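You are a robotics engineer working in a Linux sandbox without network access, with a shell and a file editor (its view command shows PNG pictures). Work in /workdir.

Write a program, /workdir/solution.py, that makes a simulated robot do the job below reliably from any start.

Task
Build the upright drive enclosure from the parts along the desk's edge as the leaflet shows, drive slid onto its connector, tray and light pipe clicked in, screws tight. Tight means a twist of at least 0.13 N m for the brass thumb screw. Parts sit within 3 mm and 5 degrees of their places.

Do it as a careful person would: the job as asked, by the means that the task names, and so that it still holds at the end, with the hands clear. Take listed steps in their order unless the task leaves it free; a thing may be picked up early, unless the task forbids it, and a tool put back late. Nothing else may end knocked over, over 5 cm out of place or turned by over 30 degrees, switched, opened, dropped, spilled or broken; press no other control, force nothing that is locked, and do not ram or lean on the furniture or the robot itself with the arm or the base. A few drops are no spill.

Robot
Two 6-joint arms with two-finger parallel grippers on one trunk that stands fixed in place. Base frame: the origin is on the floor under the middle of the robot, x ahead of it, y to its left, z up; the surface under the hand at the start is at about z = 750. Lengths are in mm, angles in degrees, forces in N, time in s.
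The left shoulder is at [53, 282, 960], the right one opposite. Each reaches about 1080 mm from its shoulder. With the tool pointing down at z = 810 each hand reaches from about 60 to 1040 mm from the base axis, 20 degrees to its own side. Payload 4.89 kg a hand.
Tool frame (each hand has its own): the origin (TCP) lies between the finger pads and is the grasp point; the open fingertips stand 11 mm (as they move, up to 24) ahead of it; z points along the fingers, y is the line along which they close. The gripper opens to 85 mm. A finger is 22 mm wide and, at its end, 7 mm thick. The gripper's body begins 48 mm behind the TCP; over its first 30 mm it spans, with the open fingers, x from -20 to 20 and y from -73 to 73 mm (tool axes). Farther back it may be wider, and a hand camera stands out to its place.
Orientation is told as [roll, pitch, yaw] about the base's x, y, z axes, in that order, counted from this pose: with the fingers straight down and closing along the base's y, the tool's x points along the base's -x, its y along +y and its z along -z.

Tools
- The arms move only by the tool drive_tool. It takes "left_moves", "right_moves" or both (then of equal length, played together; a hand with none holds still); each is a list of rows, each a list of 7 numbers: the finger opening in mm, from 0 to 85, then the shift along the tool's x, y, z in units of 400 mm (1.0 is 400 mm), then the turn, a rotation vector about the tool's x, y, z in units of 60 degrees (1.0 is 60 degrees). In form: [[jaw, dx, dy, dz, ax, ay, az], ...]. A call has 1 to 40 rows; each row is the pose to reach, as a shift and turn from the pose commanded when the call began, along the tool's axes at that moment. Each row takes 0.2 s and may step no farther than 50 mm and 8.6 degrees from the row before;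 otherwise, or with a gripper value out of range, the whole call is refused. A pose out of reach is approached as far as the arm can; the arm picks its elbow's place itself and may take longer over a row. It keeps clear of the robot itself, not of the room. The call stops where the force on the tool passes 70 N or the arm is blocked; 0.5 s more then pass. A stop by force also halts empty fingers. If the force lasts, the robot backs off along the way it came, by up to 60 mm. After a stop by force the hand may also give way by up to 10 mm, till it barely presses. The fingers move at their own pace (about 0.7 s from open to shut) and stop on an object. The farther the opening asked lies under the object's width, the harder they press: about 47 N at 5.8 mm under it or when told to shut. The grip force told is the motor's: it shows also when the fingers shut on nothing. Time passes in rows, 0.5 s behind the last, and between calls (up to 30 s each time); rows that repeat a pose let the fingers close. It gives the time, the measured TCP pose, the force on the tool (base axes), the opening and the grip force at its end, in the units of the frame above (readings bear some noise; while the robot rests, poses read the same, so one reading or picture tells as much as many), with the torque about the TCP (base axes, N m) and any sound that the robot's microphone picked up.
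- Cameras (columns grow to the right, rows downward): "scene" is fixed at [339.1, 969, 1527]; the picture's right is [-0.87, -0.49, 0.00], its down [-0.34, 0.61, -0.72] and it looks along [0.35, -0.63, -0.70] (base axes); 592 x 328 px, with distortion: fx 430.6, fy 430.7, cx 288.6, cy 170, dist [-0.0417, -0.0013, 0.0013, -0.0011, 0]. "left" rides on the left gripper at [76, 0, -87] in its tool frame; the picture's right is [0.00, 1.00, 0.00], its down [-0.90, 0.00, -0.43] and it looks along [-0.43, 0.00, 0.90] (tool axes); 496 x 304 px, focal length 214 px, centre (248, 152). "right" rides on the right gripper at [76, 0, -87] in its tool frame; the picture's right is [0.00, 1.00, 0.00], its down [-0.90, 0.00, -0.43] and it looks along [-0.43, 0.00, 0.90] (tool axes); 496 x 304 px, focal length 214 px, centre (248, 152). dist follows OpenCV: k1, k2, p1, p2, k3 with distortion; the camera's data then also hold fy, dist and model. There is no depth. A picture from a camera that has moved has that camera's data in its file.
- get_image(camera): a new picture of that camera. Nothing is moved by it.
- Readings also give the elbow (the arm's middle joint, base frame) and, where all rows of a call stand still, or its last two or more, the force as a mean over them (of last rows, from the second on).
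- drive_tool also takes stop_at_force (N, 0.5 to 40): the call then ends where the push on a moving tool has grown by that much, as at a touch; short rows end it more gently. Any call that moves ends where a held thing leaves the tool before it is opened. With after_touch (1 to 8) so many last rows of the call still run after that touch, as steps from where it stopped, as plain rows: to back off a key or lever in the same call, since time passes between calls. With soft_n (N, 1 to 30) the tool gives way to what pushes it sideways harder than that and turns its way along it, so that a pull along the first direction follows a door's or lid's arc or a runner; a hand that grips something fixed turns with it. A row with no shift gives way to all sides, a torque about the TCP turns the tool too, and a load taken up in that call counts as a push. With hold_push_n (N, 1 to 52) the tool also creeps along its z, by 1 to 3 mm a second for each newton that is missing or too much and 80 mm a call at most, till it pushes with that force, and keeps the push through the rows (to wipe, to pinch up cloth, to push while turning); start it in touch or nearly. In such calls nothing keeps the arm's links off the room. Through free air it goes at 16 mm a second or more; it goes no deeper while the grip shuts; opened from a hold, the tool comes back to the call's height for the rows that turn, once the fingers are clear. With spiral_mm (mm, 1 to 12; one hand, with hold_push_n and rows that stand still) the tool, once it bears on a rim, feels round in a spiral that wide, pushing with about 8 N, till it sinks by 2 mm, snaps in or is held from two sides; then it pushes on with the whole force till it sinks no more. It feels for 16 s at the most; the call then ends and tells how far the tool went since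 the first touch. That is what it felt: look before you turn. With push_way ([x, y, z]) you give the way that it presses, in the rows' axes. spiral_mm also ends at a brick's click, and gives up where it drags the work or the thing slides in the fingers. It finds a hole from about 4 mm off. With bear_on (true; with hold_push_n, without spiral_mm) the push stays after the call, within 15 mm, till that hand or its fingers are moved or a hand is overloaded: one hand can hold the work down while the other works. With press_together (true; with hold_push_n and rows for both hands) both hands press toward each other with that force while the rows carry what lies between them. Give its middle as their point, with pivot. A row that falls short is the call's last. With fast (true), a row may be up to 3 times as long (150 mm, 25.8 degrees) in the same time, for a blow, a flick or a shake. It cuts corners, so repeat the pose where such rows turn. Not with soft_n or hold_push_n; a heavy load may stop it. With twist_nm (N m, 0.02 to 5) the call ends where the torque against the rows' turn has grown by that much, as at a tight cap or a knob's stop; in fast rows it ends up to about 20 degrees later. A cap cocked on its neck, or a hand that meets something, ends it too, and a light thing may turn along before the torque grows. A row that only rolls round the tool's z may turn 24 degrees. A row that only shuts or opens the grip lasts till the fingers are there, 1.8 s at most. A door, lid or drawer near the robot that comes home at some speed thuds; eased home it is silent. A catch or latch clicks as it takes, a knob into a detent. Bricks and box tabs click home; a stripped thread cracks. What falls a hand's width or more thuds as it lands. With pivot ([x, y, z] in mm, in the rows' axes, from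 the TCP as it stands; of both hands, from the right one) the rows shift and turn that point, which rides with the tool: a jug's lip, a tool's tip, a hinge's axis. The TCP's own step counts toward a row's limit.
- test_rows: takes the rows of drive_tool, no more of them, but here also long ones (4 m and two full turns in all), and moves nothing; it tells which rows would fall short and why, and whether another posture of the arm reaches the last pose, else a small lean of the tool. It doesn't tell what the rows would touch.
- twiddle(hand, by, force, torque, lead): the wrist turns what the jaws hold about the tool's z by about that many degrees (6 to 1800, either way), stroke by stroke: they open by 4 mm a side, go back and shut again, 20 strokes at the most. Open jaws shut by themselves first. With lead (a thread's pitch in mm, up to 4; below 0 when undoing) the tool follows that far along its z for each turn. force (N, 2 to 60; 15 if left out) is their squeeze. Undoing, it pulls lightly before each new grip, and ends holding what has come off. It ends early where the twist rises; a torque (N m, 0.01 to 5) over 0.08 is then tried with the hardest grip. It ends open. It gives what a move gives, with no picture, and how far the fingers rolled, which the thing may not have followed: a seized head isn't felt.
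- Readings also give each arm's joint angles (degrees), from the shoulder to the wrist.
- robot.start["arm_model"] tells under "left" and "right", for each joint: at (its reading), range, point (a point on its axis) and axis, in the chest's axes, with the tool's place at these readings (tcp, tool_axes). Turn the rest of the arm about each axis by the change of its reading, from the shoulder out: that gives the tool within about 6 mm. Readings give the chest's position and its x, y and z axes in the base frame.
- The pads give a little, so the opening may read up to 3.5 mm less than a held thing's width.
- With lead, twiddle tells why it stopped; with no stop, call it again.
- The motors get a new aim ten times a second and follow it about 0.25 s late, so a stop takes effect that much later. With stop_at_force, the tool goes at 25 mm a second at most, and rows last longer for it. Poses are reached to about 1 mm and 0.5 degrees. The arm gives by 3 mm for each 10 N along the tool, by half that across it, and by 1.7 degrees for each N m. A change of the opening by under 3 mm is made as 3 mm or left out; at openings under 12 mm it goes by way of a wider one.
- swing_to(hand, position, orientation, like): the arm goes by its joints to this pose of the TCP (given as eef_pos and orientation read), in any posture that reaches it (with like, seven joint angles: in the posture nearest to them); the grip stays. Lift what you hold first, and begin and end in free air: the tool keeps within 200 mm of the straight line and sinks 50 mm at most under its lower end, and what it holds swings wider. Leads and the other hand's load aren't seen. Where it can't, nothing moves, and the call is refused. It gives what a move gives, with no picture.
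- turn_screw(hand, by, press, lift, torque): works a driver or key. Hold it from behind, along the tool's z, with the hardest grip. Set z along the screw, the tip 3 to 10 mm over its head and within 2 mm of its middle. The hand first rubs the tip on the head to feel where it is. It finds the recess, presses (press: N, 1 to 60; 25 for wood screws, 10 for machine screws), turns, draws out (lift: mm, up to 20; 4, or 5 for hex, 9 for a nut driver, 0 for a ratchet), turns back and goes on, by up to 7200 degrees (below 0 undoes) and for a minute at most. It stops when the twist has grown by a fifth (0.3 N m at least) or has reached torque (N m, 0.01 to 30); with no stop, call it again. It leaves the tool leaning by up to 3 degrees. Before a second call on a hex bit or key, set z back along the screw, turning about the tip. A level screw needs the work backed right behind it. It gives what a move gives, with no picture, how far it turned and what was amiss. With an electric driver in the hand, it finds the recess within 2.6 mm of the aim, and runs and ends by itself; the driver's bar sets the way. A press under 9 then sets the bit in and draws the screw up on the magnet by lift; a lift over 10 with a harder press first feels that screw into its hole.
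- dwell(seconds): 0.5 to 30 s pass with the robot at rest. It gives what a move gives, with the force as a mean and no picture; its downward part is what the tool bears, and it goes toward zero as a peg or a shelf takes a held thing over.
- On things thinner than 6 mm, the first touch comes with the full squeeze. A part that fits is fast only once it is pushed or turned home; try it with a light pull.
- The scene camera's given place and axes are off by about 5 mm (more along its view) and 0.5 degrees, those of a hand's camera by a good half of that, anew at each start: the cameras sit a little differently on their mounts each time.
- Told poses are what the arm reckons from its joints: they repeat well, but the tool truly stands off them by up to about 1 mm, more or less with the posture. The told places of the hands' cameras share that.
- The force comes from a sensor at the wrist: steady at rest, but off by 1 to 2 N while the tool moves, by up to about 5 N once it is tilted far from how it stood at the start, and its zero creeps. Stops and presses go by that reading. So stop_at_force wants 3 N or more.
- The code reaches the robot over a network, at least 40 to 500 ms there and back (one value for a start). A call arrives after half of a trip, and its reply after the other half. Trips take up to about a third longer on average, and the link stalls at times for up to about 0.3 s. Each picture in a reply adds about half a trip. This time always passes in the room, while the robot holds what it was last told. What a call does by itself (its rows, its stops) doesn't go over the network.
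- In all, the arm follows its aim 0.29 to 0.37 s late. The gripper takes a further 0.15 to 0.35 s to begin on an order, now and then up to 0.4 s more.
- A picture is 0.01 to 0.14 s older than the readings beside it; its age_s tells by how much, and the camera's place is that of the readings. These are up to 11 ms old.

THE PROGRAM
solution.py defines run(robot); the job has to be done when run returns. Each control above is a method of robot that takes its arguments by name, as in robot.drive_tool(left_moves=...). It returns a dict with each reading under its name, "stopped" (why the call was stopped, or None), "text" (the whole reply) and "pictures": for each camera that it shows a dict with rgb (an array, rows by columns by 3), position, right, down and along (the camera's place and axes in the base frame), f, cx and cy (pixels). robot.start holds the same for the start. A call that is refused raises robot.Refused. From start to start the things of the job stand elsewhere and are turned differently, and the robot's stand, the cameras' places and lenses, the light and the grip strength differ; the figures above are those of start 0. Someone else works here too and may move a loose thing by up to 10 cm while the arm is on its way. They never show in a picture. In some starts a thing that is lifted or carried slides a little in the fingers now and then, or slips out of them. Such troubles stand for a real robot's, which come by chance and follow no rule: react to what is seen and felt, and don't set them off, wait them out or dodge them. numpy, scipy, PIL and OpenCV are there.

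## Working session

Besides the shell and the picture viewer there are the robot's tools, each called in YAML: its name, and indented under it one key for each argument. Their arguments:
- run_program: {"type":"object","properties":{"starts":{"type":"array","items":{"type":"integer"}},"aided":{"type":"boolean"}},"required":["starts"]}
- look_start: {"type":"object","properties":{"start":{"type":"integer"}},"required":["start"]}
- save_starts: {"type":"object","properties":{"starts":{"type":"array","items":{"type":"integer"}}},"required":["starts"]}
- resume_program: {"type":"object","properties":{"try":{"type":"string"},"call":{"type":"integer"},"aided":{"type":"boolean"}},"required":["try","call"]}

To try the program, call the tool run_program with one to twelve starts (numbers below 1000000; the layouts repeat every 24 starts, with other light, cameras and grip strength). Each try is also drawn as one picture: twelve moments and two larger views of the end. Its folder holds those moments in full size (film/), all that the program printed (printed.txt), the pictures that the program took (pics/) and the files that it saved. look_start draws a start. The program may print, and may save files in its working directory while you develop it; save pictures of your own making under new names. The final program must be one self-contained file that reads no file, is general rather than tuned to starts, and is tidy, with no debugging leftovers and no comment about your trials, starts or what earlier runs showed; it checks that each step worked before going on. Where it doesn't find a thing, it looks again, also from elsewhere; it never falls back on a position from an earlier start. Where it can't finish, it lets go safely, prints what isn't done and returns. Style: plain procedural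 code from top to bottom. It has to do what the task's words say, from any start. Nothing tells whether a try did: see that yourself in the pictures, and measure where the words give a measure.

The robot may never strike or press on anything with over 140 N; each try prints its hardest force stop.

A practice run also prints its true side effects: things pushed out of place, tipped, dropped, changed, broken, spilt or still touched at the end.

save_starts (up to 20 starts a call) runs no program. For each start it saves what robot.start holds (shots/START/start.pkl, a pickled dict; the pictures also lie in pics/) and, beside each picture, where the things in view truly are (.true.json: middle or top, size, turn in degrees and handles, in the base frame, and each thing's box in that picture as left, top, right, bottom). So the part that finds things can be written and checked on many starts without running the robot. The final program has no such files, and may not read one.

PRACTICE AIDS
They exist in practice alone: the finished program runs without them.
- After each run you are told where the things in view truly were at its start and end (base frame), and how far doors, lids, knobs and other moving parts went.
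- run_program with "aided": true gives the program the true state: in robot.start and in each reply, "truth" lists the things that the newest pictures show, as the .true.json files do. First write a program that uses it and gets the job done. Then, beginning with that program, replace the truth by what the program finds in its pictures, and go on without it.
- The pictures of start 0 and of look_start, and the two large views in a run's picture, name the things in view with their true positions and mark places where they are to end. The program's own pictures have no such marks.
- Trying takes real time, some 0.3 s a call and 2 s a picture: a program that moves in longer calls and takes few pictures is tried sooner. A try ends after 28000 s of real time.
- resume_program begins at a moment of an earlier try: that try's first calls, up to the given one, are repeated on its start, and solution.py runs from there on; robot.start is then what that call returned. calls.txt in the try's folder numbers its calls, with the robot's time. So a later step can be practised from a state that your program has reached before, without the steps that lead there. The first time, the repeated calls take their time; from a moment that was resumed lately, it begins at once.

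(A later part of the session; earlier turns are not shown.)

```bash
cd /workdir && cat dev/src/70_look.py
```

```text
# ---------------------------------------------------------------- looking

# Places from which the hands overlook the desk: x, y, yaw and lean.
STATIONS = {'left': [(680, 400, 0, 0), (700, 180, 0, 0), (820, 120, 0, 8), (860, 360, 0, 0), (860, 330, 150, 0),
                     (810, 110, 120, 0), (740, 60, 90, 0)],
            'right': [(700, -500, 0, 0), (700, -260, 0, 0), (700, -20, 0, 0), (820, -60, 0, 12), (860, -300, 0, 5),
                      (860, -540, 0, 5), (850, -400, -150, 0), (820, -150, -120, 0)]}
# Large and colourful things come first: what has been found is left out when looking for the rest.
INVENTORY = ['sleeve', 'leaflet', 'tray', 'board', 'rail', 'wedge', 'parts holder', 'stand', 'drive', 'drive holder',
             'rail holder', 'screw', 'screw', 'pad', 'pad', 'pad', 'pipe']
# Turns that leave a part's outline much the same, and the height of the point about which they go.
FLIPS = {'rail': (5, [*FLANKS, turn(x=180)]), 'board': (48, [turn(x=180), turn(y=180)]),
         'wedge': (52, [turn(x=180)]), 'sleeve': (60, [turn(x=180)]), 'screw': (6, [turn(x=180)]),
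         'pipe': (5.5, [turn(x=180)])}


def middle_of(thing):
    return carry(thing.pose, SHAPES[thing.kind].middle)


def top_of(thing):
    return np.r_[middle_of(thing)[:2], carry(thing.pose, SHAPES[thing.kind].corners)[:, 2].max()]


def relocate(thing, pose):
    motion = pose @ inv(thing.pose)
    for each in joined(thing):
        each.pose = motion @ each.pose


def shelves():
    """The heights at which a part that fell may have come to lie: on the desk, on low things, on the enclosure."""
    tops = [top_of(thing)[2] for thing in state.things if thing.step and thing.kind in ('drive', 'sleeve')]
    return [DESK, DESK + 10, DESK + 20, *sorted(tops)[-1:]]


def miss(thing, reason):
    """Notes that the thing is not where it seemed to be."""
    thing.missed = True
    state.mirages[thing.kind].append(middle_of(thing))
    return Setback(f'the {thing.kind} {reason}')


def overview(attempt):
    """Views of the whole desk, from other places at each attempt. The first ones also calibrate the cameras."""
    views = []
    for side, stations in STATIONS.items():
        seen = []
        for x, y, yaw, lean in stations:
            station = shift(x - 15 * (attempt % 2), y + 25 * SIDES[side] * (attempt % 3), DESK + 310)
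            travel(side, station @ turn(z=yaw) @ turn(y=-lean) @ DOWN, 85)
            seen.append(look(side))
        if state.mounts[side] is CAMERA:
            state.mounts[side] = calibrate(seen)
        views += [make_view(view.rgb, view.tool, state.mounts[side], 85, view.f, view.centre) for view in seen]
    return views


def take_stock(views):
    """Keeps the things that are still seen in their places, and searches the desk for all others."""
    state.front = state.front or desk_front(views)
    again = bool(state.things)
    if stand := placed(STEPS[0]):
        relocate(stand, follow(stand, views)[0])
    state.things = [thing for thing in state.things if thing.step
                    or thing.doubted and misses_at(thing.kind, thing.pose, state.mirages[thing.kind]) < 2
                    or not thing.missed and refined(thing.kind, thing.pose, views, on_desk(thing))[1] > 0.35]
    for index, kind in enumerate(INVENTORY):
        if sum(thing.kind == kind for thing in state.things) > INVENTORY[:index].count(kind):
            continue
        area = (state.front, -680), (1030, 900) if kind == 'leaflet' else (1010, 480)
        doubted = again and kind in ORDER
        if kind == 'drive holder' and state.things[-1].kind == 'drive':
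            pose = state.things[-1].pose
        else:
            pose, _ = find(kind, views, area, on_desk(), shelves() if doubted else [DESK], state.mirages[kind])
        if pose is None:
            raise Setback(f'the {kind} is not to be seen')
        if kind == 'leaflet':
            pose = hunt([(SHAPES[kind], pose)], views, pose, (20, 3, 0.5, 0.1, 0.1, 1), on_desk())[0] @ pose
            pose, _ = refined(kind, pose, views, on_desk())
        if kind not in ORDER:
            pose = shift(*pose[:2, 3], DESK) @ turn(z=np.degrees(np.arctan2(pose[1, 0], pose[0, 0])))
        state.homes.setdefault(kind, pose[:2, 3])
        state.things.append(SimpleNamespace(kind=kind, pose=pose, hand=None, step=None, missed=False, doubted=doubted,
                                            side='left' if pose[1, 3] > 0 else 'right'))


def viewpoints(side, thing, point):
    """Two tool poses from which the camera sees the thing well round the point, from different sides."""
    shape, pose = body(thing)
    spots = carry(pose, shape.points[::len(shape.points) // 40 + 1])
    axis, screens, options = np.cross((0, 0, 1), toward_shoulder(side, point)), on_desk(thing), []
    for height, lean, yaw in itertools.product((60, 100, 150, 210), (0, 15, 30), range(0, 360, 30)):
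        at = shift(*point) @ turn(*lean * axis) @ turn(z=yaw) @ DOWN @ shift(z=-height)
        if joints(side, at, 6) is not None:
            view = SimpleNamespace(pose=at @ CAMERA, hand=hand_bodies(at, 85)[:1], **state.lens)
            ray = point - view.pose[:3, 3]
            options.append(SimpleNamespace(at=at, way=unit(ray), worth=in_sight(view, spots, screens).mean() ** 2 / norm(ray)))
    for _ in range(2):
        options.sort(key=lambda option: -option.worth)
        chosen = next((option for option in options if arm_gap(side, option.at, 85, on_desk()) > 11), None)
        if not chosen:
            raise Setback(f'there is no room to look at the {thing.kind}')
        yield chosen.at
        for option in options:
            option.worth *= min(0.7, norm(np.cross(option.way, chosen.way)))


def displacement(bodies, views, frame, spread, screens):
    """Like `fit`, but a large motion is believed only if it fits clearly better than a small one."""
    near, far = (fit(bodies, views, frame, limit, screens) for limit in (np.minimum(spread, 0.4), spread))
    return far if far[1] > near[1] + 0.08 else near


def refit(thing, guess, views):
    """The thing's pose near the guess, fitted together with all that is joined to it, and how well it fits."""
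    shape, group = SHAPES[thing.kind], joined(thing)
    tilt = 0.1 + (thing.kind in TILTING and not thing.step)
    motion, match = displacement([(SHAPES[each.kind], guess @ inv(thing.pose) @ each.pose) for each in group], views,
                                 shift(*carry(guess, shape.middle)), (3, 3, 1, tilt, tilt, 1 + 100 / shape.radius),
                                 on_desk(*group))
    return motion @ guess, match


def lookalikes(kind, pose, views):
    """Poses that are easily taken for this one: turned over, turned round, or shifted along a line of sight."""
    shape, (level, flips) = SHAPES[kind], FLIPS.get(kind, (0, []))
    poses = [pose @ shift(z=level) @ flip @ shift(z=-level) for flip in flips]
    hub, sunk = carry(pose, shape.solids[0].mean(axis=0)), DESK - lowest([(shape, pose)])
    small = kind not in TELLTALES and norm(np.ptp(carry(pose, shape.corners), axis=0)[:2]) < 55
    poses += [shift(*hub) @ turn(z=yaw) @ shift(*-hub) @ pose for yaw in (range(30, 360, 30) if small else [180])]
    if 1.5 < abs(sunk) < 10:
        poses += [shift(*ray * sunk / ray[2]) @ pose for ray in (hub - view.pose[:3, 3] for view in views)]
    return poses


def likeliest(thing, fits, views):
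    """The fit with most to speak for it: edges that are borne out, a usual way to lie, and being near the last pose."""
    def evidence(result):
        pose, match = result
        bodies = [(SHAPES[thing.kind], pose)]
        edges = sum(len(visible_edges(bodies, view)[0]) for view in views) / len(SHAPES[thing.kind].points)
        usual = max((odds for rest, odds in rests_of(thing.kind) if abs(rest[2, 2] - pose[2, 2]) < 0.4), default=0)
        sunk = max(0, DESK - 1.5 - lowest(bodies))
        return (match - chance) * edges + 0.12 * usual - 0.05 * sunk - norm((pose - thing.pose)[:3, 3]) / 4000

    chance = min(0.38, 0.7 * max(map(score_of, fits)))
    return max(fits, key=evidence)


def search(thing, views):
    """The pose of a loose thing, and how well it fits. It may have been moved, turned, tipped over or propped up."""
    kind, shape, middle, screens = thing.kind, SHAPES[thing.kind], middle_of(thing)[:2], on_desk(thing)
    fits = [refit(thing, thing.pose, views)]
    found, _ = find(kind, views, (middle - 120, middle + 120), screens, [DESK] if fits[0][1] > 0.5 else shelves())
    if found is not None and (rival := refit(thing, found, views))[1] > fits[0][1] + (0.06 if fits[0][1] > 0.33 else -0.1):
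        fits = [rival]
    if fits[0][1] < 0.5:
        for guess in [thing.pose] + [found] * (found is not None):
            motion, match = hunt([(shape, guess)], views, shift(*carry(guess, shape.middle)), (4, 4, 4, 7, 7, 5), screens)
            fits += [(motion @ guess, match)] * int(match > max(0.4, fits[0][1] + 0.12))
    pose, match = likeliest(thing, fits, views)
    pose, match = likeliest(thing, [(pose, match), *(refit(thing, guess, views) for guess in lookalikes(kind, pose, views))], views)
    if kind in TELLTALES and norm(turn_of(inv(thing.pose) @ pose @ turn(z=180))) < 20:
        pose = pose @ turn(z=180)
    return right_way_round(kind, pose, views), match


def follow(thing, views):
    """The pose of a part that is built in, and how well it fits. The whole enclosure may have been dragged or moved."""
    leader, middle, group = refit(thing, thing.pose, views), middle_of(thing), joined(thing)
    if leader[1] > 0.45:
        return leader
    drag, _ = hunt([body(each) for each in group], views, shift(*middle), (12, 12, 0.3, 0.1, 0.1, 6), on_desk(*group))
    marker = min(group, key=lambda each: INVENTORY.index(each.kind))
    found, _ = find(marker.kind, views, (middle[:2] - 120, middle[:2] + 120), on_desk(*group), [marker.pose[2, 3]])
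    motions = [drag] if found is None else [drag, found @ inv(marker.pose)]
    rival = max((refit(thing, motion @ thing.pose, views) for motion in motions), key=score_of)
    return rival if rival[1] > leader[1] + 0.06 else leader


def track(thing, views):
    """Finds the thing again in close views."""
    pose, match = follow(thing, views) if thing.step else search(thing, views)
    thing.doubted = thing.missed = False
    if match < (0.22 if is_dark(thing.kind, pose) else 0.33) or lowest([(SHAPES[thing.kind], pose)]) < DESK - 4:
        raise miss(thing, 'is not where it was')
    relocate(thing, pose)
    polish(thing, views)


def polish(thing, views):
    tilt = 0.1 + (thing.kind == 'board' and not thing.step)
    relocate(thing, refined(thing.kind, thing.pose, views, on_desk(thing), 0.5, 0.5, tilt)[0])


def inspect(side, thing, point=None, subject=None):
    """Looks closely at the thing, at a point in its frame or at a subject on it, and corrects its pose."""
    subject = subject or thing
    for _ in range(3):
        before, views = middle_of(thing), []
        for at in viewpoints(side, subject, top_of(subject) if point is None else carry(thing.pose, point)):
            travel(side, at, 85)
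            views.append(look(side))
        track(thing, views)
        if norm(middle_of(thing) - before) < 10:
            return views
    raise Setback(f'the {thing.kind} does not keep still')


def confirm(thing, views, latest):
    """Checks in the latest view that the thing has stayed in its place, and corrects its pose from all views."""
    if len(visible_edges([body(thing)], latest, on_desk(thing))[0]) > 20:
        pose, match = refit(thing, thing.pose, [latest])
        if match < 0.25 or norm((pose - thing.pose)[:3, 3]) > 3.5:
            return False
    polish(thing, [*views, latest])
    return True
```

```bash
cd /workdir && cat dev/src/80_hands.py; cat dev/trace.py
```

```text
# ---------------------------------------------------------------- handling parts

# How far a part that has just been placed may be seen from its seat, along x, y and z.
LEEWAYS = {'pad': (28, 6, 7), 'drive': (12, 4, 2.5), 'screw': (4, 4, 8)}
# How far above its seat a part may seem to stop and yet have passed all that it could catch on.
SHORTFALLS = {'tray': 6, 'board': 11, 'drive': 7, 'sleeve': 11}


def grasp(hold, thing, views):
    """Comes up to the thing, looks once more and shuts the jaws on it. Gives the tool's pose aimed at, or None."""
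    side, relative = hold.side, inv(thing.pose) @ hold.at
    travel(side, hold.at @ shift(z=-APPROACH), hold.width + SLACK)
    if not confirm(thing, views, look(side)):
        return None
    at = thing.pose @ relative
    state.shunned.append(at)
    settle(side, at @ shift(z=-30), at[:3, 3], 0.6)
    feel(side, at, 4)
    if norm((tool(side) - at)[:3, 3]) > 3.5:
        raise Setback(f'the fingers met something on their way to the {thing.kind}')
    settle(side, at, at[:3, 3], 0.45)
    if thing.kind == 'stand':
        # Its pegs are so short that the fingertips have to be right down on the plate, and shut gently.
        set_jaws(side, hold.width + 6)
        feel(side, shift(z=-8) @ tool(side), 2)
        set_jaws(side, hold.width - 1.5)
    set_jaws(side, 0)
    if abs(opening(side) - hold.width) > 2.5 or not gripping(side):
        raise miss(thing, 'is not squarely between the jaws')
    return state.shunned.pop()


def pick_up(thing, hold):
    """Looks at the thing and lifts it. Tells whether it still lay so that the hold could be had."""
    side, views = hold.side, inspect(hold.side, thing)
    hold = best(holds([hold], thing.pose, on_desk(thing)))
    at = hold and grasp(hold, thing, views)
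    if at is None:
        return False
    x, _, z, _, pitch, _ = step_of(inv(tool(side)) @ at)
    thing.hand = thing.side = side
    thing.origin, thing.grip, thing.in_hand = thing.pose, hold, shift(x, 0, z) @ turn(y=pitch) @ inv(hold.pose)
    if move(side, shift(z=LIFT) @ tool(side), 5, stop_at_force=16):
        if gripping(side):
            move(side, at, 3)
            let_go(side)
        raise Setback(f'the {thing.kind} did not come along')
    return True


def slipped(thing):
    return opening(thing.hand) < thing.grip.width - 4 or not gripping(thing.hand)


def look_past(thing):
    """Takes a picture with the thing in hand. A large one shows whether it has slid down or swung in the fingers."""
    if slipped(thing):
        raise Setback(f'the {thing.kind} has left the hand')
    side = thing.hand
    view, across = look(side), tool(side)[:3, 1]
    if thing.kind in ('tray', 'drive', 'sleeve'):
        pads = shift(*carry(tool(side), np.array([0, 0, fingertip(opening(side)) - 8])))
        pads = pads @ turn(z=np.degrees(np.arctan2(-across[0], across[1])))
        _, match = fit([body(thing)], [view], pads, (0.4, 0.2, 0.4, 0.2, 0.4, 0.2), on_desk())
        slide, better = hunt([body(thing)], [view], pads, (1.2, 0.2, 8, 0.2, 4, 0.2), on_desk())
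        if better > max(0.42, match + 0.12):
            thing.pose = slide @ thing.pose
            thing.in_hand = inv(tool(side)) @ thing.pose
    view.hand.append(body(thing))
    return view


def line_up(thing, pose, tolerance=0.2):
    """Brings the held thing to the pose, with most care for its lower end."""
    foot = SHAPES[thing.kind].corners.min(axis=0) * (0, 0, 1)
    settle(thing.hand, pose @ inv(thing.in_hand), carry(pose, foot), tolerance)


def let_go(side):
    if thing := held(side):
        thing.hand = None
    set_jaws(side, min(85, opening(side) + SLACK))
    back = (tool(side) @ shift(z=-way) for way in range(5, APPROACH + 1, 8))
    drive(side, list(itertools.takewhile(lambda pose: joints(side, pose) is not None, back)))


def touch_down(side):
    """Lowers the hand until its load, or else its fingers, meet something."""
    depth = lowest(hand_bodies(tool(side), opening(side))) - DESK + 4
    drive(side, straight(tool(side), shift(z=-depth) @ tool(side), 2), stop_at_force=6)


def put_down(thing, pose):
    """Stands the held thing on the desk. If it touches early, it may have slid in the fingers, and is tried once more."""
    side = thing.hand
    for _ in range(2):
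        travel(side, shift(z=25) @ pose @ inv(thing.in_hand))
        look_past(thing)
        line_up(thing, shift(z=18) @ pose, 0.5)
        touch_down(side)
        if thing.pose[2, 3] < pose[2, 3] + 6:
            break
    thing.doubted, thing.pose = abs(thing.pose[2, 3] - pose[2, 3]) > 6, pose
    let_go(side)


def sink(thing, level, beyond, within):
    """Lowers the held thing to the level, or as far beyond it, and feels round for the way in wherever it catches."""
    side = thing.hand
    for attempt in range(4):
        feel(side, shift(z=level - beyond - thing.pose[2, 3]) @ tool(side))
        if thing.pose[2, 3] > level + within and not attempt:
            look_past(thing)
        if thing.pose[2, 3] > level + within:
            press(side, 10, spiral_mm=3)
            press(side, 1)
        if thing.pose[2, 3] < level + within:
            return
    raise Setback(f'the {thing.kind} does not go in')


def sink_pins(thing, pose, aside, depth):
    """Feels for the surface beside the holes first, then sinks the thing's pins that deep under it."""
    side = thing.hand
    move(side, shift(*aside) @ pose @ inv(thing.in_hand))
    if not feel(side, shift(z=-14) @ tool(side), 1.5):
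        raise Setback(f'the {thing.kind} meets nothing')
    surface = thing.pose[2, 3]
    move(side, shift(z=6) @ tool(side))
    line_up(thing, shift(z=thing.pose[2, 3] - pose[2, 3]) @ pose)
    sink(thing, surface - depth, 4, 1.3)


def click_home(side):
    """Presses down ever harder until there is a click. Tells whether there was one."""
    for push in 15, 30, 45, 52:
        press(side, push)
        if state.clicked:
            break
    press(side, 1)
    return state.clicked


def connect(thing):
    """Slides the drive onto its connector while the other hand steadies the tray by its thick post.

    The connector sits low, so the push comes from the drive's rear and slopes down: that keeps the drive level.
    """
    tray = part('tray')
    pair = best(push_holds(thing.pose, tray.pose, on_desk(thing, tray)))
    if not pair or grasp(pair.helper, tray, []) is None or grasp(pair.pusher, thing, []) is None:
        raise Setback('the hands get no hold to push the drive')
    side, level, anchor = pair.pusher.side, tool(pair.pusher.side), tool(pair.helper.side)
    along, sloping = tray.pose[:3, 0], (tray.pose @ turn(y=(15, 9, 20)[state.setbacks.count(state.finished) % 3]))[:3, 0]
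    state.clicked = False
    for push in 8, 8, 12, 17, 22, 27, 33, 39, 45, 52, 52:
        before, aside = tool(side), force(side) @ tool(side)[:3, 1]
        easing = np.array([0, 0.1 * aside, 0, 0, turn_of(inv(before) @ level)[1], 0])
        press(side, push, sloping if push > 8 else along, [before @ nudge(easing * min(1, row / 4)) for row in range(1, 11)])
        gone = (tool(side) - before)[:3, 3] @ along
        if push == 8:
            thing.pose = thing.pose @ shift(gone)
        elif state.clicked or gone > 7:
            break
    for _ in range(2):
        press(side, 1, sloping)
    if state.clicked:
        thing.pose = seat_of(thing.step) @ shift(DRIVE_TRAVEL)
    relocate(tray, shift(*(tool(pair.helper.side) - anchor)[:2, 3]) @ tray.pose)
    let_go(side)
    let_go(pair.helper.side)
    if not state.clicked:
        raise Setback('the drive does not go onto its connector')


def tighten(side):
    """Starts the thread of the gripped screw without letting go, then turns it down stroke by stroke."""
    rolls = (tool(side) @ turn(z=angle) for angle in range(20, 181, 20))
    press(side, 5, poses=list(itertools.takewhile(lambda pose: joints(side, pose, 5) is not None, rolls)), twist_nm=0.5)
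    for _ in range(5):
        reason = note(state.robot.twiddle(hand=side, by=1800, torque=0.2, lead=0.8))['stopped']
        if reason:
            break
    let_go(side)
    if 'rose to the torque' not in (reason or ''):
        raise Setback('the screw does not run down and tighten')


def poke(grips, pose, obstacles):
    """Brings shut fingertips down to the pose, or as near as they get. Gives the hand."""
    hold = best(holds(grips, pose, obstacles))
    if not hold:
        raise Setback('the fingertips have no room')
    travel(hold.side, shift(z=25) @ hold.at, 0)
    settle(hold.side, shift(z=12) @ hold.at, pose[:3, 3], 0.3)
    feel(hold.side, shift(z=-12) @ tool(hold.side), 2)
    return hold.side


def drag(thing, hold):
    """Slides the thing to the hold's spot under shut fingertips, provided that it still lies where it did."""
    before, way = crown(thing), hold.spot @ inv(thing.pose)
    inspect(hold.side, thing)
    if norm(crown(thing) - before) < 5:
        side = poke([hold], crown(thing), on_desk(thing))
        press(side, 6, poses=[tool(side)] * 4 + straight(tool(side), way @ tool(side), 4))
        move(side, shift(z=LIFT) @ tool(side))
        thing.pose = way @ thing.pose
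        inspect(side, thing)


def unseat(thing, reason):
    """Notes that a part which seemed to be placed is still loose."""
    thing.step, thing.doubted = None, True
    return Setback(f'the {thing.kind} {reason}')


def misfit(thing):
    """Looks at a part that has been placed. Gives the shift and turn of its top from where it should be."""
    base, shape = part(thing.step.base), SHAPES[thing.kind]
    views = inspect(thing.side, base, subject=thing)
    frame, tilt, fits = shift(*top_of(thing) - base.pose[:3, 3]) @ base.pose, 100 / shape.radius, []
    for x, z in [(x, 0) for x in fan(24, 6)] if thing.kind == 'pad' else [(0, z) for z in range(0, 31, 5)]:
        guess = frame @ shift(x, 0, z) @ inv(frame)
        motion, match = displacement([(shape, guess @ thing.pose)], views, guess @ frame, (1.5, 0.4, 1.5, tilt, tilt, 1),
                                     on_desk(thing))
        fits.append((match - 0.08 * bool(x or z), motion @ guess))
    match, motion = max(fits, key=lambda result: result[0])
    error = step_of(inv(frame) @ motion @ frame)
    if match < 0.3 or (abs(error[:3]) > LEEWAYS.get(thing.kind, (4, 4, 2.5))).any():
        thing.pose = motion @ thing.pose
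        raise unseat(thing, 'is not in its seat')
    return error


def level_pad(pad):
    """Feels whether the pad is down in its pocket. From the rim it is rubbed round under the fingertips till it drops."""
    angles = np.linspace(0, 4 * np.pi, 39)
    for reach in 5, 6, 8, 10:
        error = misfit(pad)
        seat = seat_of(pad.step)
        side = poke(NUDGES, seat @ shift(error[0], 0, 10), on_desk(pad))
        press(side, 4)
        proud = lowest(hand_bodies(tool(side), 0)) - top_of(pad)[2]
        level = max(proud, error[2] - 0.6) < 0.25 * (reach - 4) and norm(error[3:5]) < reach - 1
        if not level:
            path = np.minimum(1, angles / 7) * [reach * np.cos(angles) - error[0], 3.5 * np.sin(angles), 0 * angles]
            drive(side, [shift(*seat[:3, :3] @ point) @ tool(side) for point in [*path.T, (-error[0], 0, 0)]])
        move(side, shift(z=LIFT) @ tool(side))
        if level:
            return
    raise Setback('the pad does not drop into its pocket')


def press_pipe(pipe):
    """Clicks the light pipe home. It is white on white: what shows that it is there is that its dark hole is covered."""
    for view in inspect(pipe.side, part('sleeve'), subject=pipe):
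        spots = carry(seat_of(pipe.step), np.array([[(0, y, 0) for y in (0, -13, 13)]]))
        hole, *beside = colours_at(view.rgb, project(view, spots)[0])[0].mean(axis=1)
        if hole < 0.33 * max(beside) and in_sight(view, spots[0], on_desk(pipe, part('sleeve')))[0]:
            raise unseat(pipe, 'is not in its hole')
    side = poke(POKES, seat_of(pipe.step) @ shift(z=11), on_desk(pipe))
    clicked = click_home(side)
    move(side, shift(z=LIFT) @ tool(side))
    if not clicked:
        raise unseat(pipe, 'does not click in')


def finish(thing):
    """Checks that a part which has been placed sits right, and makes it fast."""
    if thing.kind == 'pad':
        return level_pad(thing)
    if thing.kind == 'pipe':
        return press_pipe(thing)
    error = misfit(thing)
    if thing.kind == 'drive':
        connect(thing)
    elif thing.kind == 'screw':
        hold = best(holds([thing.grip], shift(z=error[2]) @ thing.pose, on_desk(thing)))
        if not hold or grasp(hold, part('sleeve'), []) is None:
            raise Setback('the hand gets no hold on the screw')
        tighten(hold.side)


def fit_in(thing, step, spin, views):
    """Puts the held thing in its seat, spun about its axis as given. Tells whether it is fast already."""
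    side, kind = thing.hand, thing.kind

    def over(rise, along=0):
        return seat_of(step) @ shift(along, 0, rise) @ spin

    travel(side, over(step.entry + 6, -5 * (kind == 'board')) @ inv(thing.in_hand))
    if not confirm(part(step.base), views, look_past(thing)):
        raise Setback(f'the {step.base} has moved')
    state.clicked = False
    if kind in ('rail', 'screw'):
        sink_pins(thing, over(step.entry), -8 * np.sign(step.seat[0, 3]) * seat_of(step)[:3, 0], 4 if kind == 'rail' else 5.5)
    else:
        line_up(thing, over(step.entry))
        sink(thing, over(step.drop)[2, 3], 0 if step.drop else 5, SHORTFALLS.get(kind, 3))
    if kind == 'tray' and not click_home(side):
        raise Setback('the tray does not click in')
    if kind == 'pad':
        line_up(thing, over(max(step.drop, thing.pose[2, 3] - seat_of(step)[2, 3] + 0.5)))
    thing.hand, thing.pose, thing.step = None, over(0), step
    (tighten if kind == 'screw' else let_go)(side)
    return kind in ('tray', 'screw')


# ---------------------------------------------------------------- the job

ATTEMPTS = 7


def advance(step):
    """Makes one move toward getting the step done, and tells whether it is done."""
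    state.spare = 3
    if placed(step):
        finish(placed(step))
        return True
    state.spare = 6
    thing, hold = next_move(step)
    state.spare = 3
    if hold.spot is not None:
        if not hold.width:
            drag(thing, hold)
        elif pick_up(thing, hold):
            put_down(thing, hold.at @ inv(hold.pose))
        return False
    if step.base:
        views = inspect(hold.side, part(step.base), step.seat[:3, 3])
        hold = best(seat_holds([hold], step, on_desk(thing)))
        return hold and pick_up(thing, hold) and fit_in(
            thing, step, inv(seat_of(step)) @ shift(z=-step.drop) @ hold.at @ inv(hold.pose), views)
    if norm(step_of(inv(state.site) @ thing.pose)) > 4 and pick_up(thing, hold):
        put_down(thing, state.site)
    inspect(hold.side, thing)
    thing.step = step if norm(step_of(inv(state.site) @ thing.pose)) < 4 else None
    return thing.step


def build():
    """Does the steps that are left. Until the tray is on, the site is still open to choice."""
    if state.finished < 2:
        part('stand').step, state.finished = None, 0
        choose_site()
    for step in STEPS[state.finished:]:
        if not any(advance(step) for _ in range(12)):
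            raise Setback(f'the {step.kind} gets no nearer to its seat')
        state.finished, state.clicked = state.finished + 1, False


def adopt(thing):
    """A part that came down right over a free seat counts as placed there, until a close look shows otherwise."""
    for step in STEPS[2:]:
        if step.kind == thing.kind == ORDER[state.finished] and not placed(step) and not thing.step:
            x, y, _ = abs(carry(inv(seat_of(step)), middle_of(thing)))
            if x < (26 if thing.kind == 'pad' else 12) and y < 14:
                thing.step, thing.pose, thing.doubted = step, seat_of(step), False


def clear_doubts():
    """Looks closely at each part that fell, or that was found anew."""
    for thing in loose():
        if thing.doubted:
            with contextlib.suppress(Setback):
                inspect(thing.side, thing)
            thing.doubted = False
            if thing.kind == 'pad' and not thing.missed:
                adopt(thing)


def free_hands():
    """Puts down what is still held, and brings both arms to rest."""
    state.spare = 3
    for side in SIDES:
        if thing := held(side):
            with contextlib.suppress(Setback):
                set_jaws(side, 0)
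            if slipped(thing):
                thing.hand, thing.doubted, thing.pose = None, True, shift(z=DESK - lowest([body(thing)])) @ thing.pose
                adopt(thing)
        if not held(side) and state.jaws[side] < 85:
            let_go(side)
    for side in SIDES:
        if thing := held(side):
            hold = relay(thing, [thing.grip], GRIPS[thing.kind], on_desk(), [])
            put_down(thing, hold.at @ inv(hold.pose) if hold else thing.origin)
    for side in sorted(SIDES, key=lambda side: -tool(side)[2, 3]):
        rest(side)


def give_up():
    """Lowers what is still held until it stands on something, and takes the hands away."""
    for side in SIDES:
        if held(side):
            with contextlib.suppress(Setback):
                touch_down(side)
            let_go(side)
        drive(side, raised(side, tool(side), DESK + 310))


def run(robot):
    vars(state).update(robot=robot, reading=robot.start, jaws=dict.fromkeys(SIDES, 85), mounts=dict.fromkeys(SIDES, CAMERA),
                       things=[], homes={}, shunned=[], mirages={kind: [] for kind in SHAPES}, setbacks=[], front=None,
                       clicked=False, finished=0)
    while state.finished < len(STEPS) and state.setbacks.count(state.finished) < ATTEMPTS:
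        try:
            if state.setbacks:
                free_hands()
            take_stock(overview(len(state.setbacks)))
            clear_doubts()
            build()
        except (Setback, robot.Refused) as trouble:
            print(f'Setback: {trouble}.')
            state.setbacks.append(state.finished)
    try:
        free_hands()
    except (Setback, robot.Refused):
        give_up()
    undone = ORDER[state.finished:]
    print(f'Not fitted: {", ".join(undone)}.' if undone else 'The enclosure is built.')


# ---- dev harness
import pickle, os, sys, glob, time, traceback, builtins
np.set_printoptions(precision=1, suppress=True, linewidth=200); cv2.setNumThreads(1)
LOG = open('log.txt', 'w')
def log(*a): builtins.print(state.robot.n, *a, file=LOG, flush=True)
def print(*a):
    where = '<'.join(f.name for f in traceback.extract_tb(sys.exc_info()[2])[::-1] if f.name not in ('w', 'run', 'build', '_advance')) if sys.exc_info()[2] else ''
    builtins.print(state.robot.n, *a, where); log('!!', *a, where)
def ps(P): return '(%.1f %.1f %.1f yaw %.1f up %s)' % (*P[:3, 3], np.degrees(np.arctan2(P[1, 0], P[0, 0])), np.degrees(np.arcsin(P[2, :2].clip(-1, 1))))
TN = {'stand': 'enclosure stand', 'tray': 'upright tray', 'pad': 'damper pad', 'board': 'bridge board', 'drive': 'archive drive', 'wedge': 'locking wedge', 'rail': 'drive rail', 'sleeve': 'upright sleeve', 'screw': 'brass thumb screw', 'pipe': 'light pipe'}
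def tru(thing):
    T = [t for t in state.robot.truth or [] if t['name'] == TN.get(thing.kind) and 'size' in t]
    if not T: return ''
    t = min(T, key=lambda t: norm(t['centre'] - middle_of(thing))); return 'TRUE-mid %s yaw %d tilt %s' % (t['centre'] - middle_of(thing), t['yaw'], t['tilt'])
class Spy:
    def __init__(s, robot, n=0): s.r = robot; s.n = n; s.start = robot.start; s.Refused = robot.Refused; s.truth = None
    def __getattr__(s, k):
        def f(**kw):
            r = getattr(s.r, k)(**kw); s.n += 1; s.t = r.get('t', 0)
            if k == 'get_image': s.truth = r.get('truth'); return r
            h = kw.get('hand') or ('left' if 'left_moves' in kw else 'right')
            chain = [f.name for f in traceback.extract_stack()[-8:-1] if f.name not in ('w', 'drive', 'move', 'advance', 'build', 'run', '<module>')][-3:]
            extra = [l.split(';')[0].replace('the force on the tool changed by as much as was asked', 'force') for l in r['text'].split('\n') if not l.startswith(('left_', 'right_', 'chest', 't:')) and 'joints allow' not in l]
            log('  .', '>'.join(chain), h[0], len(kw.get(h + '_moves', [])), *(f'{a[:4]}={b}' for a, b in kw.items() if a in ('hold_push_n', 'spiral_mm')), r[h + '_eef_pos'], r[h + '_orientation'], 'F', r[h + '_force'], 'w', r[h + '_gripper_width'], *extra)
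            return r
        return f
def wrap(name, after):
    f = globals()[name]
    def w(*a, **k):
        before = a[0].pose if a and hasattr(a[0], 'pose') else None
        r = f(*a, **k); after(r, before, *a); return r
    globals()[name] = w
def _saved(v, _, side):
    v.name = f'{state.robot.n:04d}'
    pickle.dump(dict({k: x for k, x in vars(v).items() if k != 'hand'}, w=opening(side), side=side, truth=state.robot.truth, things=[dict(vars(t), step=bool(t.step)) for t in state.things]), open(f'v{v.name}.pkl', 'wb'))
wrap('look', _saved)
FITS = []
def _fit(r, _, bodies, views, frame, *a): FITS.append('%s %.2f' % (step_of(inv(frame) @ r[0] @ frame), r[1]))
wrap('fit', _fit)
_track = track
def track(thing, views):
    FITS.clear(); b = thing.pose
    try: _track(thing, views)
    finally: log(' track', thing.kind, max(f[-4:] for f in FITS), 'moved', step_of(inv(b) @ thing.pose), ps(thing.pose), tru(thing))
wrap('confirm', lambda r, b, t, *a: log(' confirm', t.kind, r, *FITS[-2 - r:]))
wrap('look_past', lambda r, b, t: log(' inhand', t.kind, *FITS[-2:], 'moved', step_of(inv(b) @ t.pose), 'APPLIED' * (b is not t.pose), tru(t)))
_misfit = misfit
def misfit(t):
    r = None
    try: r = _misfit(t); return r
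    finally: log(' misfit', t.kind, r, [f[-3:] for f in FITS[-14:]][6 * (t.kind == 'pad'):][:2], max(FITS[-14:], key=lambda f: f[-4:]), tru(t))
REH = []
_rehearse = rehearse
def rehearse():
    REH.append(1); r = _rehearse(); REH.clear(); log('REHEARSE', ps(state.site), r); return r
wrap('next_move', lambda r, b, step: REH or log('MOVE', step.kind, ':', r[0].kind, ps(r[0].pose), r[1].side, 'z', r[1].pose[:3, 2], 'at', r[1].pose[:3, 3], '' if r[1].spot is None else '-> ' + ps(r[1].spot)))
wrap('choose_site', lambda r, b: log('SITE', ps(state.site)))
wrap('take_stock', lambda r, b, v: log('STOCK', state.front, *(f'{t.kind} {t.pose[:3, 3].round()}' for t in state.things if not t.step)))
_advance = advance
def advance(step):
    if step.kind == STOP_AT: raise SystemExit
    d = {k: v for k, v in vars(state).items() if k not in ('robot', 'things')}
    d['things'] = [dict(vars(t), step=t.step and [s is t.step for s in STEPS].index(True)) for t in state.things]; d['n'] = state.robot.n
    pickle.dump(d, open(f'mark_{state.robot.n}_{step.kind}.pkl', 'wb')); return _advance(step)
def begin(robot, name, n):
    d = pickle.load(open(glob.glob(f'/workdir/runs/{name}/mark_{n}_*.pkl')[0], 'rb')); state.shunned = []; state.setbacks = []; state.mirages = {k: [] for k in SHAPES}; vars(state).update(d); state.robot = Spy(robot, d['n']); state.robot.t = robot.start['t']
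    state.things = [SimpleNamespace(**dict(dict(doubted=False, side=t['grip'].side if 'grip' in t else 'left'), **dict(t, step=None if t['step'] is None else STEPS[t['step']]))) for t in d['things']]
    if 'left_eef_pos' in robot.start: state.reading = robot.start
_run = run; ATTEMPTS = 4
STOP_AT = os.path.exists('/workdir/dev/stop') and open('/workdir/dev/stop').read().strip()
def run(robot):
    t0 = time.process_time()
    try:
        if robot.start['t'] < 1: _run(Spy(robot))
        else:
            begin(robot, *open('/workdir/dev/resume').read().split())
            for attempt in range(5):
                try:
                    if attempt: free_hands(); take_stock(overview(attempt)); clear_doubts()
                    build(); free_hands(); print('built'); break
                except (Setback, robot.Refused) as trouble: print(f'Setback: {trouble}.'); state.setbacks.append(state.finished)
    except SystemExit: pass
    log('END cpu', round(time.process_time() - t0))
```

```bash
cd /workdir && cat dev/py dev/build.sh dev/t_find.py dev/t_track.py dev/t_sim.py | head -200
```

```text
#!/bin/bash
cd /workdir; PYTHONDONTWRITEBYTECODE=1 PYTHONPATH=$PYTHONPATH:/workdir/dev exec python3 "$@"
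#!/bin/bash
# build.sh [extra files] -> dev/lib.py (sources only) and solution.py (sources + extras)
cd /workdir; cat dev/src/*.py > dev/lib.py; cat dev/src/*.py "$@" > solution.py
from dv import *
ORDER=['sleeve','leaflet','tray','board','rail','wedge','parts holder','stand','drive','drive holder','rail holder','screw','screw','pad','pad','pad','pipe']
def err(k,P,s):
    best=None
    if k=='leaflet':
        t=[t for t in TRUTH[s] if t['name']=='enclosure leaflet'][0]; T=[shift(*t['centre'][:2],750)@turn(z=t['yaw'])]
    else: T=[Q for n,Q in poses(s) if n==k]
    Q=min(T,key=lambda Q:norm((Q-P)[:3,3])); m=SHAPES[k].middle if k!='leaflet' else np.array([210,-96,0]); d=norm(carry(P,m)-carry(Q,m))
    n={'pad':4,'screw':360,'pipe':360,'wedge':2,'rail':2}.get(k,2 if 'holder' in k else 1)
    a=min(norm(turn_of(inv(Q)@P@turn(z=360*i/n))) for i in range(n)); return d,a
if __name__=='__main__':
  for s in map(int,sys.argv[1:]):
    V=survey_views(s); B=[]; out=[]; t0=time.time(); A=(desk_front(V),-680),(1010,480); out.append('%d,%d'%A[0])
    for k in ORDER:
        if k=='drive holder' and P is not None: P,sc=P@shift(z=-4),0
        else: P,sc=find(k,V,A if k!='leaflet' else (A[0],(1030,900)),B)
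        if P is None: out.append(f'{k} NONE'); continue
        B.append((SHAPES[k],P)); d,a=err(k,P,s); out.append(f'{k[:3]}{k[-1]} {sc:.2f}'+(f' !!{d:.0f}mm {a:.0f}deg' if d>3 or a>5 else ''))
    print(s,round(time.time()-t0),'|'.join(out),flush=True)
"""regression of search() over recorded track events of loose things"""
from ev import *
n=0; t0=time.time(); part_,parts=map(int,sys.argv[1].split('/'))
for i,(run,ns,k,l) in enumerate(events('track',*sys.argv[2:3],runs=sys.argv[3:] or ('035','036'))):
    if i%parts!=part_: continue
    V=load(run,ns[-2:]); xyz=np.array(re.search(r'\(([-\d. ]+) yaw',l)[1].split(),float)
    t=min((t for t in state.things if t.kind==k),key=lambda t:norm(t.pose[:3,3]-xyz))
    if t.step: continue
    P,m=search(t,V); tr=truth_of(V[-1],k,P) or truth_of(V[0],k,P); n+=1
    if not tr: continue
    yaw=np.degrees(np.arctan2(P[1,0],P[0,0])); tilt=np.degrees(np.arccos(P[2,2].clip(-1,1)))
    bad=k not in('board','drive') and abs(tilt-tr.tilt)>6
    if k in('stand','sleeve','tray') and tr.tilt<10: bad|=abs((yaw-tr.yaw+180)%360-180)>2
    if k in('board','drive') and tilt<10: bad|=abs((yaw+90-tr.yaw+180)%360-180)>4
    if bad or m<.4 or norm(tr.err)>2.6: print(run,ns[-1],k,'%.2f'%m,ps(P),'err',tr.err.round(1),tr.yaw,tr.tilt,'BAD'*bool(bad),flush=True)
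print(n,time.time()-t0)
"""kinematic dry run: perfect robot, perfect vision"""
from t_plan import *
import traceback
class Refused(Exception): pass
class Fake:
    Refused=Refused
    def __init__(s):
        s.T=dict(left=shift(702,252,987)@DOWN,right=shift(718,-355,1012)@DOWN); s.w=dict(left=85,right=85); s.calls=s.rows=s.pics=0; s.next_w=None
        s.start=s.reading(); s.start['pictures']={h:dict(f=214,cx=248,cy=152) for h in SIDES}
    def reading(s,stopped=None,text=''):
        r=dict(stopped=stopped,text=text)
        for h in SIDES:
            r[h+'_eef_pos']=s.T[h][:3,3].tolist(); r[h+'_orientation']=Rotation.from_matrix((s.T[h]@DOWN)[:3,:3]).as_euler('xyz',degrees=True).tolist(); r[h+'_gripper_width']=s.w[h]; r[h+'_force']=[0,0,0]
        return r
    def drive_tool(s,left_moves=None,right_moves=None,**o):
        h='left' if left_moves else 'right'; rows=left_moves or right_moves; s.calls+=1; s.rows+=len(rows); T0=P=s.T[h]; stop=None
        for r in rows:
            Q=T0@nudge(np.array(r[1:])*np.repeat((400,60),3)); d=step_of(inv(P)@Q)
            if norm(d[:3])>50 or norm(d[3:])>(24 if norm(d[3:5])<.01 and norm(d[:3])<.01 else 8.6): raise Refused(f'step {d}')
            if joints(h,Q,-4) is None: print('   OUT OF REACH',h,Q[:3,3],joints(h,Q,-np.inf))
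            elif abs(joints(h,Q,-4)-joints(h,P,-np.inf)).max()>25: print('   JUMP',h,joints(h,Q,-4),joints(h,P,-np.inf))
            P=Q
        s.T[h]=P; w=rows[-1][0]; s.w[h]=w if w else (s.w[h] if held(h) else s.next_w or 0)
        return s.reading('touch' if o.get('stop_at_force')==6 and len(rows)<40 else None,'heard: snap' if 'hold_push_n' in o else '')
    def twiddle(s,hand,**o): s.T[hand]=shift(z=-5)@s.T[hand]@turn(z=-100); s.w[hand]=29; return s.reading('rose to the torque')
def flook(side): state.lens=dict(f=214,centre=np.array([247.5,151.5])); state.robot.pics+=1; return SimpleNamespace(hand=[])
def fover(a):
    for side,st in STATIONS.items():
        for x,y,yaw,lean in st: travel(side,shift(x-15*(a%2),y+25*SIDES[side]*(a%3),1060)@turn(z=yaw)@turn(y=-lean)@DOWN,85); flook(side)
_grasp=lib.grasp
def fgrasp(hold,*a):
    state.robot.next_w=hold.width; r=_grasp(hold,*a); state.robot.next_w=None; return r
def fsink(t,level,*a): move(t.hand,shift(z=level-t.pose[2,3])@tool(t.hand))
def fpins(t,pose,aside,depth): line_up(t,pose); move(t.hand,shift(z=-10)@tool(t.hand))
def ffeel(side,goal,stride=0):
    if held(side): goal=shift(z=9)@goal
    elif opening(side)<4: goal=shift(z=0)@goal
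    move(side,goal); return True
lib.look=flook; lib.overview=fover; lib.track=lambda *a:None; lib.confirm=lambda *a:True; lib.look_past=lambda t:flook(t.hand); lib.grasp=fgrasp; lib.sink=fsink; lib.sink_pins=fpins; lib.feel=ffeel
lib.refined=lambda k,P,*a:(P,0.5+0.5*any(np.allclose(P,t.pose) for t in state.things))
def fmisfit(t): inspect(t.grip.side,part(t.step.base),subject=t); return np.zeros(6)
lib.misfit=fmisfit; _ins=lib.inspect; lib.inspect=lambda *a,**k:_ins(*a,**k)[:0]
OUT=[]
_nm=lib.next_move
def fnm(step):
    t,h=_nm(step); OUT.append(f'{t.kind}:{h.side[0]}{h.cost:.0f}'+('' if h.spot is None else '->'+ps(h.spot))); return t,h
lib.next_move=fnm
_cs=lib.choose_site
def fcs(): _cs(); OUT.clear()
lib.choose_site=fcs
class Stop(Exception): pass
def fprint(m):
    print('  ',m)
    if 'Setback' in m: print('     ','>'.join(f.name for f in traceback.extract_tb(sys.exc_info()[2])[3:]),state.finished); pickle.dump(([dict(vars(t),step=t.step and [x is t.step for x in STEPS].index(True)) for t in state.things],state.site),open(f'/tmp/fail{s}.pkl','wb')); raise Stop
lib.print=fprint
for s in map(int,sys.argv[1:]):
    lib.take_stock=lambda v:setup(s); r=Fake(); t0=time.time()
    try: run(r)
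    except Stop: pass
    print(s,'calls',r.calls,'pics',r.pics,'%.0fs'%(time.time()-t0),ps(state.site),*[o for o in OUT if '->' in o or int(o.split(':')[1][1:])>14],flush=True); OUT.clear()
```

```bash
cd /workdir && dev/build.sh dev/trace.py && (OMP_NUM_THREADS=1 dev/py dev/t_find.py 0 1 2 3 4 5 6 7 8 9 10 11 > /tmp/f0.txt 2>&1 & OMP_NUM_THREADS=1 dev/py dev/t_find.py 12 13 14 15 16 17 18 19 20 21 22 23 > /tmp/f1.txt 2>&1; wait); cat /tmp/f0.txt /tmp/f1.txt | cut -c1-260
```

```text
0 45 669,-680|slee 0.34|leat 0.19|tray 0.29|boad 0.32|rail 0.52|wede 0.37|parr 0.46|stad 0.39|drie 0.29|drir 0.00|rair 0.52|scrw 0.52|scrw 0.08 !!4mm 152deg|padd 0.58|padd 0.54|padd 0.52|pipe 0.24
1 44 669,-680|slee 0.30|leat 0.19|tray 0.24|boad 0.22|rail 0.28 !!3mm 1deg|wede 0.32|parr 0.28|stad 0.27|drie 0.26|drir 0.00|rair 0.10|scrw 0.41|scrw 0.34|padd 0.45|padd 0.42|padd 0.37|pipe 0.31
2 43 669,-680|slee 0.40|leat 0.19 !!3mm 0deg|tray 0.30|boad 0.31|rail 0.56|wede 0.31|parr 0.43|stad 0.42|drie 0.29|drir 0.00|rair 0.49|scrw 0.52|scrw 0.50|padd 0.57|padd 0.56|padd 0.52|pipe 0.36
3 42 672,-680|slee 0.35|leat 0.23|tray 0.27|boad 0.29|rail 0.50 !!4mm 179deg|wede 0.29|parr 0.46|stad 0.37|drie 0.25|drir 0.00|rair 0.51|scrw 0.48|scrw 0.43|padd 0.51|padd 0.48|padd 0.44|pipe 0.40
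4 45 576,-680|slee 0.44|leat 0.19|tray 0.23|boad 0.31|rail 0.40|wede 0.31|parr 0.42|stad 0.38|drie 0.29|drir 0.00|rair 0.13|scrw 0.39|scrw 0.33|padd 0.54|padd 0.51|padd 0.50|pipe 0.29
5 45 618,-680|slee 0.36|leat 0.20|tray 0.30|boad 0.28|rail 0.45|wede 0.32|parr 0.42|stad 0.43|drie 0.35|drir 0.00|rair 0.17|scrw 0.51|scrw 0.34|padd 0.59|padd 0.59|padd 0.57|pipe 0.23
6 42 669,-680|slee 0.29|leat 0.21 !!4mm 0deg|tray 0.20|boad 0.27|rail 0.48|wede 0.34|parr 0.46|stad 0.30|drie 0.29|drir 0.00|rair 0.54|scrw 0.45|scrw 0.45|padd 0.62|padd 0.52|padd 0.45|pipe 0.28
7 44 624,-680|slee 0.36|leat 0.20|tray 0.33|boad 0.36|rail 0.58|wede 0.35|parr 0.45|stad 0.48|drie 0.29|drir 0.00|rair 0.43|scrw 0.52|scrw 0.47|padd 0.62|padd 0.59|padd 0.54|pipe 0.34
8 43 669,-680|slee 0.35|leat 0.22|tray 0.30|boad 0.31|rail 0.39|wede 0.33|parr 0.45|stad 0.41|drie 0.30|drir 0.00|rair 0.16|scrw 0.47|scrw 0.43|padd 0.55|padd 0.49|padd 0.47|pipe 0.33
9 39 573,-680|slee 0.38|leat 0.17|tray 0.16|boad 0.34|rail 0.44|wede 0.39|parr 0.44|stad 0.36|drie 0.28|drir 0.00|rair 0.11|scrw 0.47|scrw 0.34|padd 0.58|padd 0.56|padd 0.52|pipe 0.27
10 39 624,-680|slee 0.30|leat 0.18|tray 0.30|boad 0.29|rail 0.37|wede 0.32|parr 0.40|stad 0.38|drie 0.31|drir 0.00|rair 0.41|scrw 0.41|scrw 0.33|padd 0.55|padd 0.50|padd 0.50|pipe 0.19
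11 37 669,-680|slee 0.27|leat 0.20|tray 0.25|boad 0.31|rail 0.47|wede 0.21|parr 0.40|stad 0.36|drie 0.30|drir 0.00|rair 0.36|scrw 0.45|scrw 0.44|padd 0.53|padd 0.49|padd 0.43|pipe 0.35
12 46 624,-680|slee 0.31|leat 0.18|tray 0.29|boad 0.29|rail 0.56|wede 0.34|parr 0.41|stad 0.43|drie 0.33|drir 0.00|rair 0.54|scrw 0.46|scrw 0.26|padd 0.62|padd 0.54|padd 0.54|pipe 0.35
13 46 624,-680|slee 0.38|leat 0.22|tray 0.17|boad 0.23|rail 0.40|wede 0.18|parr 0.28|stad 0.43|drie 0.30|drir 0.00|rair 0.49|scrw 0.52|scrw 0.27|padd 0.43|padd 0.42|padd 0.20|pipe 0.20
14 47 624,-680|slee 0.28|leat 0.20 !!4mm 0deg|tray 0.22|boad 0.30|rail 0.36|wede 0.32|parr 0.44|stad 0.34|drie 0.25|drir 0.00|rair 0.19|scrw 0.39|scrw 0.37|padd 0.53|padd 0.51|padd 0.44|pipe 0.30
15 42 672,-680|slee 0.31|leat 0.20 !!4mm 0deg|tray 0.16|boad 0.27|rail 0.60|wede 0.38|parr 0.52|stad 0.37|drie 0.26|drir 0.00|rair 0.58|scrw 0.50|scrw 0.38|padd 0.60|padd 0.59|padd 0.58|pipe 0.24
16 41 669,-680|slee 0.33|leat 0.21|tray 0.25|boad 0.30|rail 0.51 !!4mm 179deg|wede 0.33|parr 0.47|stad 0.38|drie 0.30|drir 0.00|rair 0.54|scrw 0.50|scrw 0.46|padd 0.60|padd 0.58|padd 0.49|pipe 0.31
17 42 669,-680|slee 0.38|leat 0.20 !!3mm 0deg|tray 0.18|boad 0.24|rail 0.48|wede 0.26|parr 0.39|stad 0.34|drie 0.27|drir 0.00|rair 0.49|scrw 0.51|scrw 0.49|padd 0.49|padd 0.46|padd 0.46|pipe 0.21
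18 43 618,-680|slee 0.35|leat 0.18 !!4mm 1deg|tray 0.26|boad 0.33|rail 0.57|wede 0.32|parr 0.44|stad 0.42|drie 0.29|drir 0.00|rair 0.50|scrw 0.51|scrw 0.36|padd 0.57|padd 0.53|padd 0.44|pipe 0.35
19 47 567,-680|slee 0.33|leat 0.17 !!3mm 0deg|tray 0.21|boad 0.34|rail 0.57|wede 0.37|parr 0.41|stad 0.37|drie 0.29|drir 0.00|rair 0.45|scrw 0.39|scrw 0.35|padd 0.60|padd 0.56|padd 0.48|pipe 0.22
20 43 624,-680|slee 0.39|leat 0.23|tray 0.24|boad 0.32|rail 0.47|wede 0.39|parr 0.50|stad 0.39|drie 0.36|drir 0.00|rair 0.18|scrw 0.58|scrw 0.46|padd 0.63|padd 0.60|padd 0.59|pipe 0.33
21 34 669,-680|slee 0.54|leat 0.21|tray 0.26|boad 0.29|rail 0.30|wede 0.31|parr 0.48|stad 0.34|drie 0.30|drir 0.00|rair 0.51|scrw 0.54|scrw 0.43|padd 0.49|padd 0.47|padd 0.46|pipe 0.32
22 39 624,-680|slee 0.42|leat 0.18|tray 0.32|boad 0.30|rail 0.45|wede 0.34|parr 0.40|stad 0.36|drie 0.30|drir 0.00|rair 0.44|scrw 0.54|scrw 0.39|padd 0.54|padd 0.52|padd 0.39|pipe 0.29
23 37 669,-680|slee 0.19|leat 0.19 !!5mm 0deg|tray 0.17|boad 0.29|rail 0.58|wede 0.35|parr 0.51|stad 0.27|drie 0.26|drir 0.00|rair 0.58|scrw 0.46|scrw 0.45|padd 0.57|padd 0.56|padd 0.53|pipe 0.35
```

```bash
cd /workdir; (OMP_NUM_THREADS=1 timeout 560 dev/py dev/t_track.py 0/2 > /tmp/f0.txt 2>&1 & OMP_NUM_THREADS=1 timeout 560 dev/py dev/t_track.py 1/2 > /tmp/f1.txt 2>&1; wait); cat /tmp/f0.txt /tmp/f1.txt | cut -c1-200
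```

```text
036_start13 1042 pipe 0.27 (602.9 80.9 899.9) x [-0. -0. -1.] z [ 0.2  1.  -0. ] err [  84.4 -176.9  -11.9] -162.0 0 BAD
036_start13 1085 pipe 0.52 (1014.2 -362.6 769.0) x [-0. -0. -1.] z [ 0.9  0.5 -0. ] err [-325.5  265.6  119. ] -162.0 0 BAD
036_start13 1093 pipe 0.33 (1028.4 -348.7 755.6) x [-0. -0. -1.] z [-0.9 -0.3  0. ] err [-343.3  250.   132.4] -162.0 0 BAD
036_start13 1101 pipe 0.32 (1026.3 -348.0 760.1) x [ 0. -0. -1.] z [-1.  -0.3 -0. ] err [-341.3  249.4  127.9] -162.0 0 BAD
036_start13 1147 pipe 0.26 (1098.5 -545.7 782.9) x [ 0. -0. -1.] z [-0.1 -1.   0. ] err [-411.7  445.7  105.1] -162.0 0 BAD
036_start17 391 board 0.40 (868.3 -363.0 749.6) x [1. 0. 0.] z [-0.  0.  1.] err [-0.5 -1.1  0.4] 90.0 90 
198 480.8534333705902
035_start0 645 screw 0.36 (725.9 5.4 760.0) x [-0.  0. -1.] z [ 0.6 -0.8 -0. ] err [-0.1 -0.   0. ] -150.0 90 
035_start0 710 screw 0.39 (732.1 -0.1 759.4) x [0. 0. 1.] z [-0.5 -0.9  0. ] err [0.1 0.5 0.6] 151.0 90 
036_start13 1038 pipe 0.42 (717.9 -24.3 899.0) x [-0.5 -0.9  0. ] z [-0.  0. -1.] err [-30.9 -73.7 -13. ] -162.0 0 BAD
036_start13 1046 pipe 0.31 (602.5 92.8 899.7) x [ 0.  0. -1.] z [0.4 0.9 0. ] err [  85.2 -189.   -11.7] -162.0 0 BAD
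036_start13 1089 pipe 0.41 (1025.6 -348.1 757.4) x [-0. -0. -1.] z [-0.9 -0.4  0. ] err [-340.3  249.2  130.6] -162.0 0 BAD
036_start13 1141 pipe 0.26 (1098.5 -545.4 783.0) x [ 0. -0. -1.] z [-0.1 -1.   0. ] err [-411.7  445.4  105. ] -162.0 0 BAD
036_start16 43 rail 0.66 (725.3 149.0 755.4) x [0.9 0.4 0. ] z [ 0.4 -0.9 -0. ] err [ 1.4 -3.3  0.6] 26.0 90 
036_start19 545 screw 0.25 (619.3 -42.0 760.5) x [ 1. -0. -0.] z [0. 0. 1.] err [7.7 6.  0. ] 15.0 180 BAD
192 405.7187190055847
```

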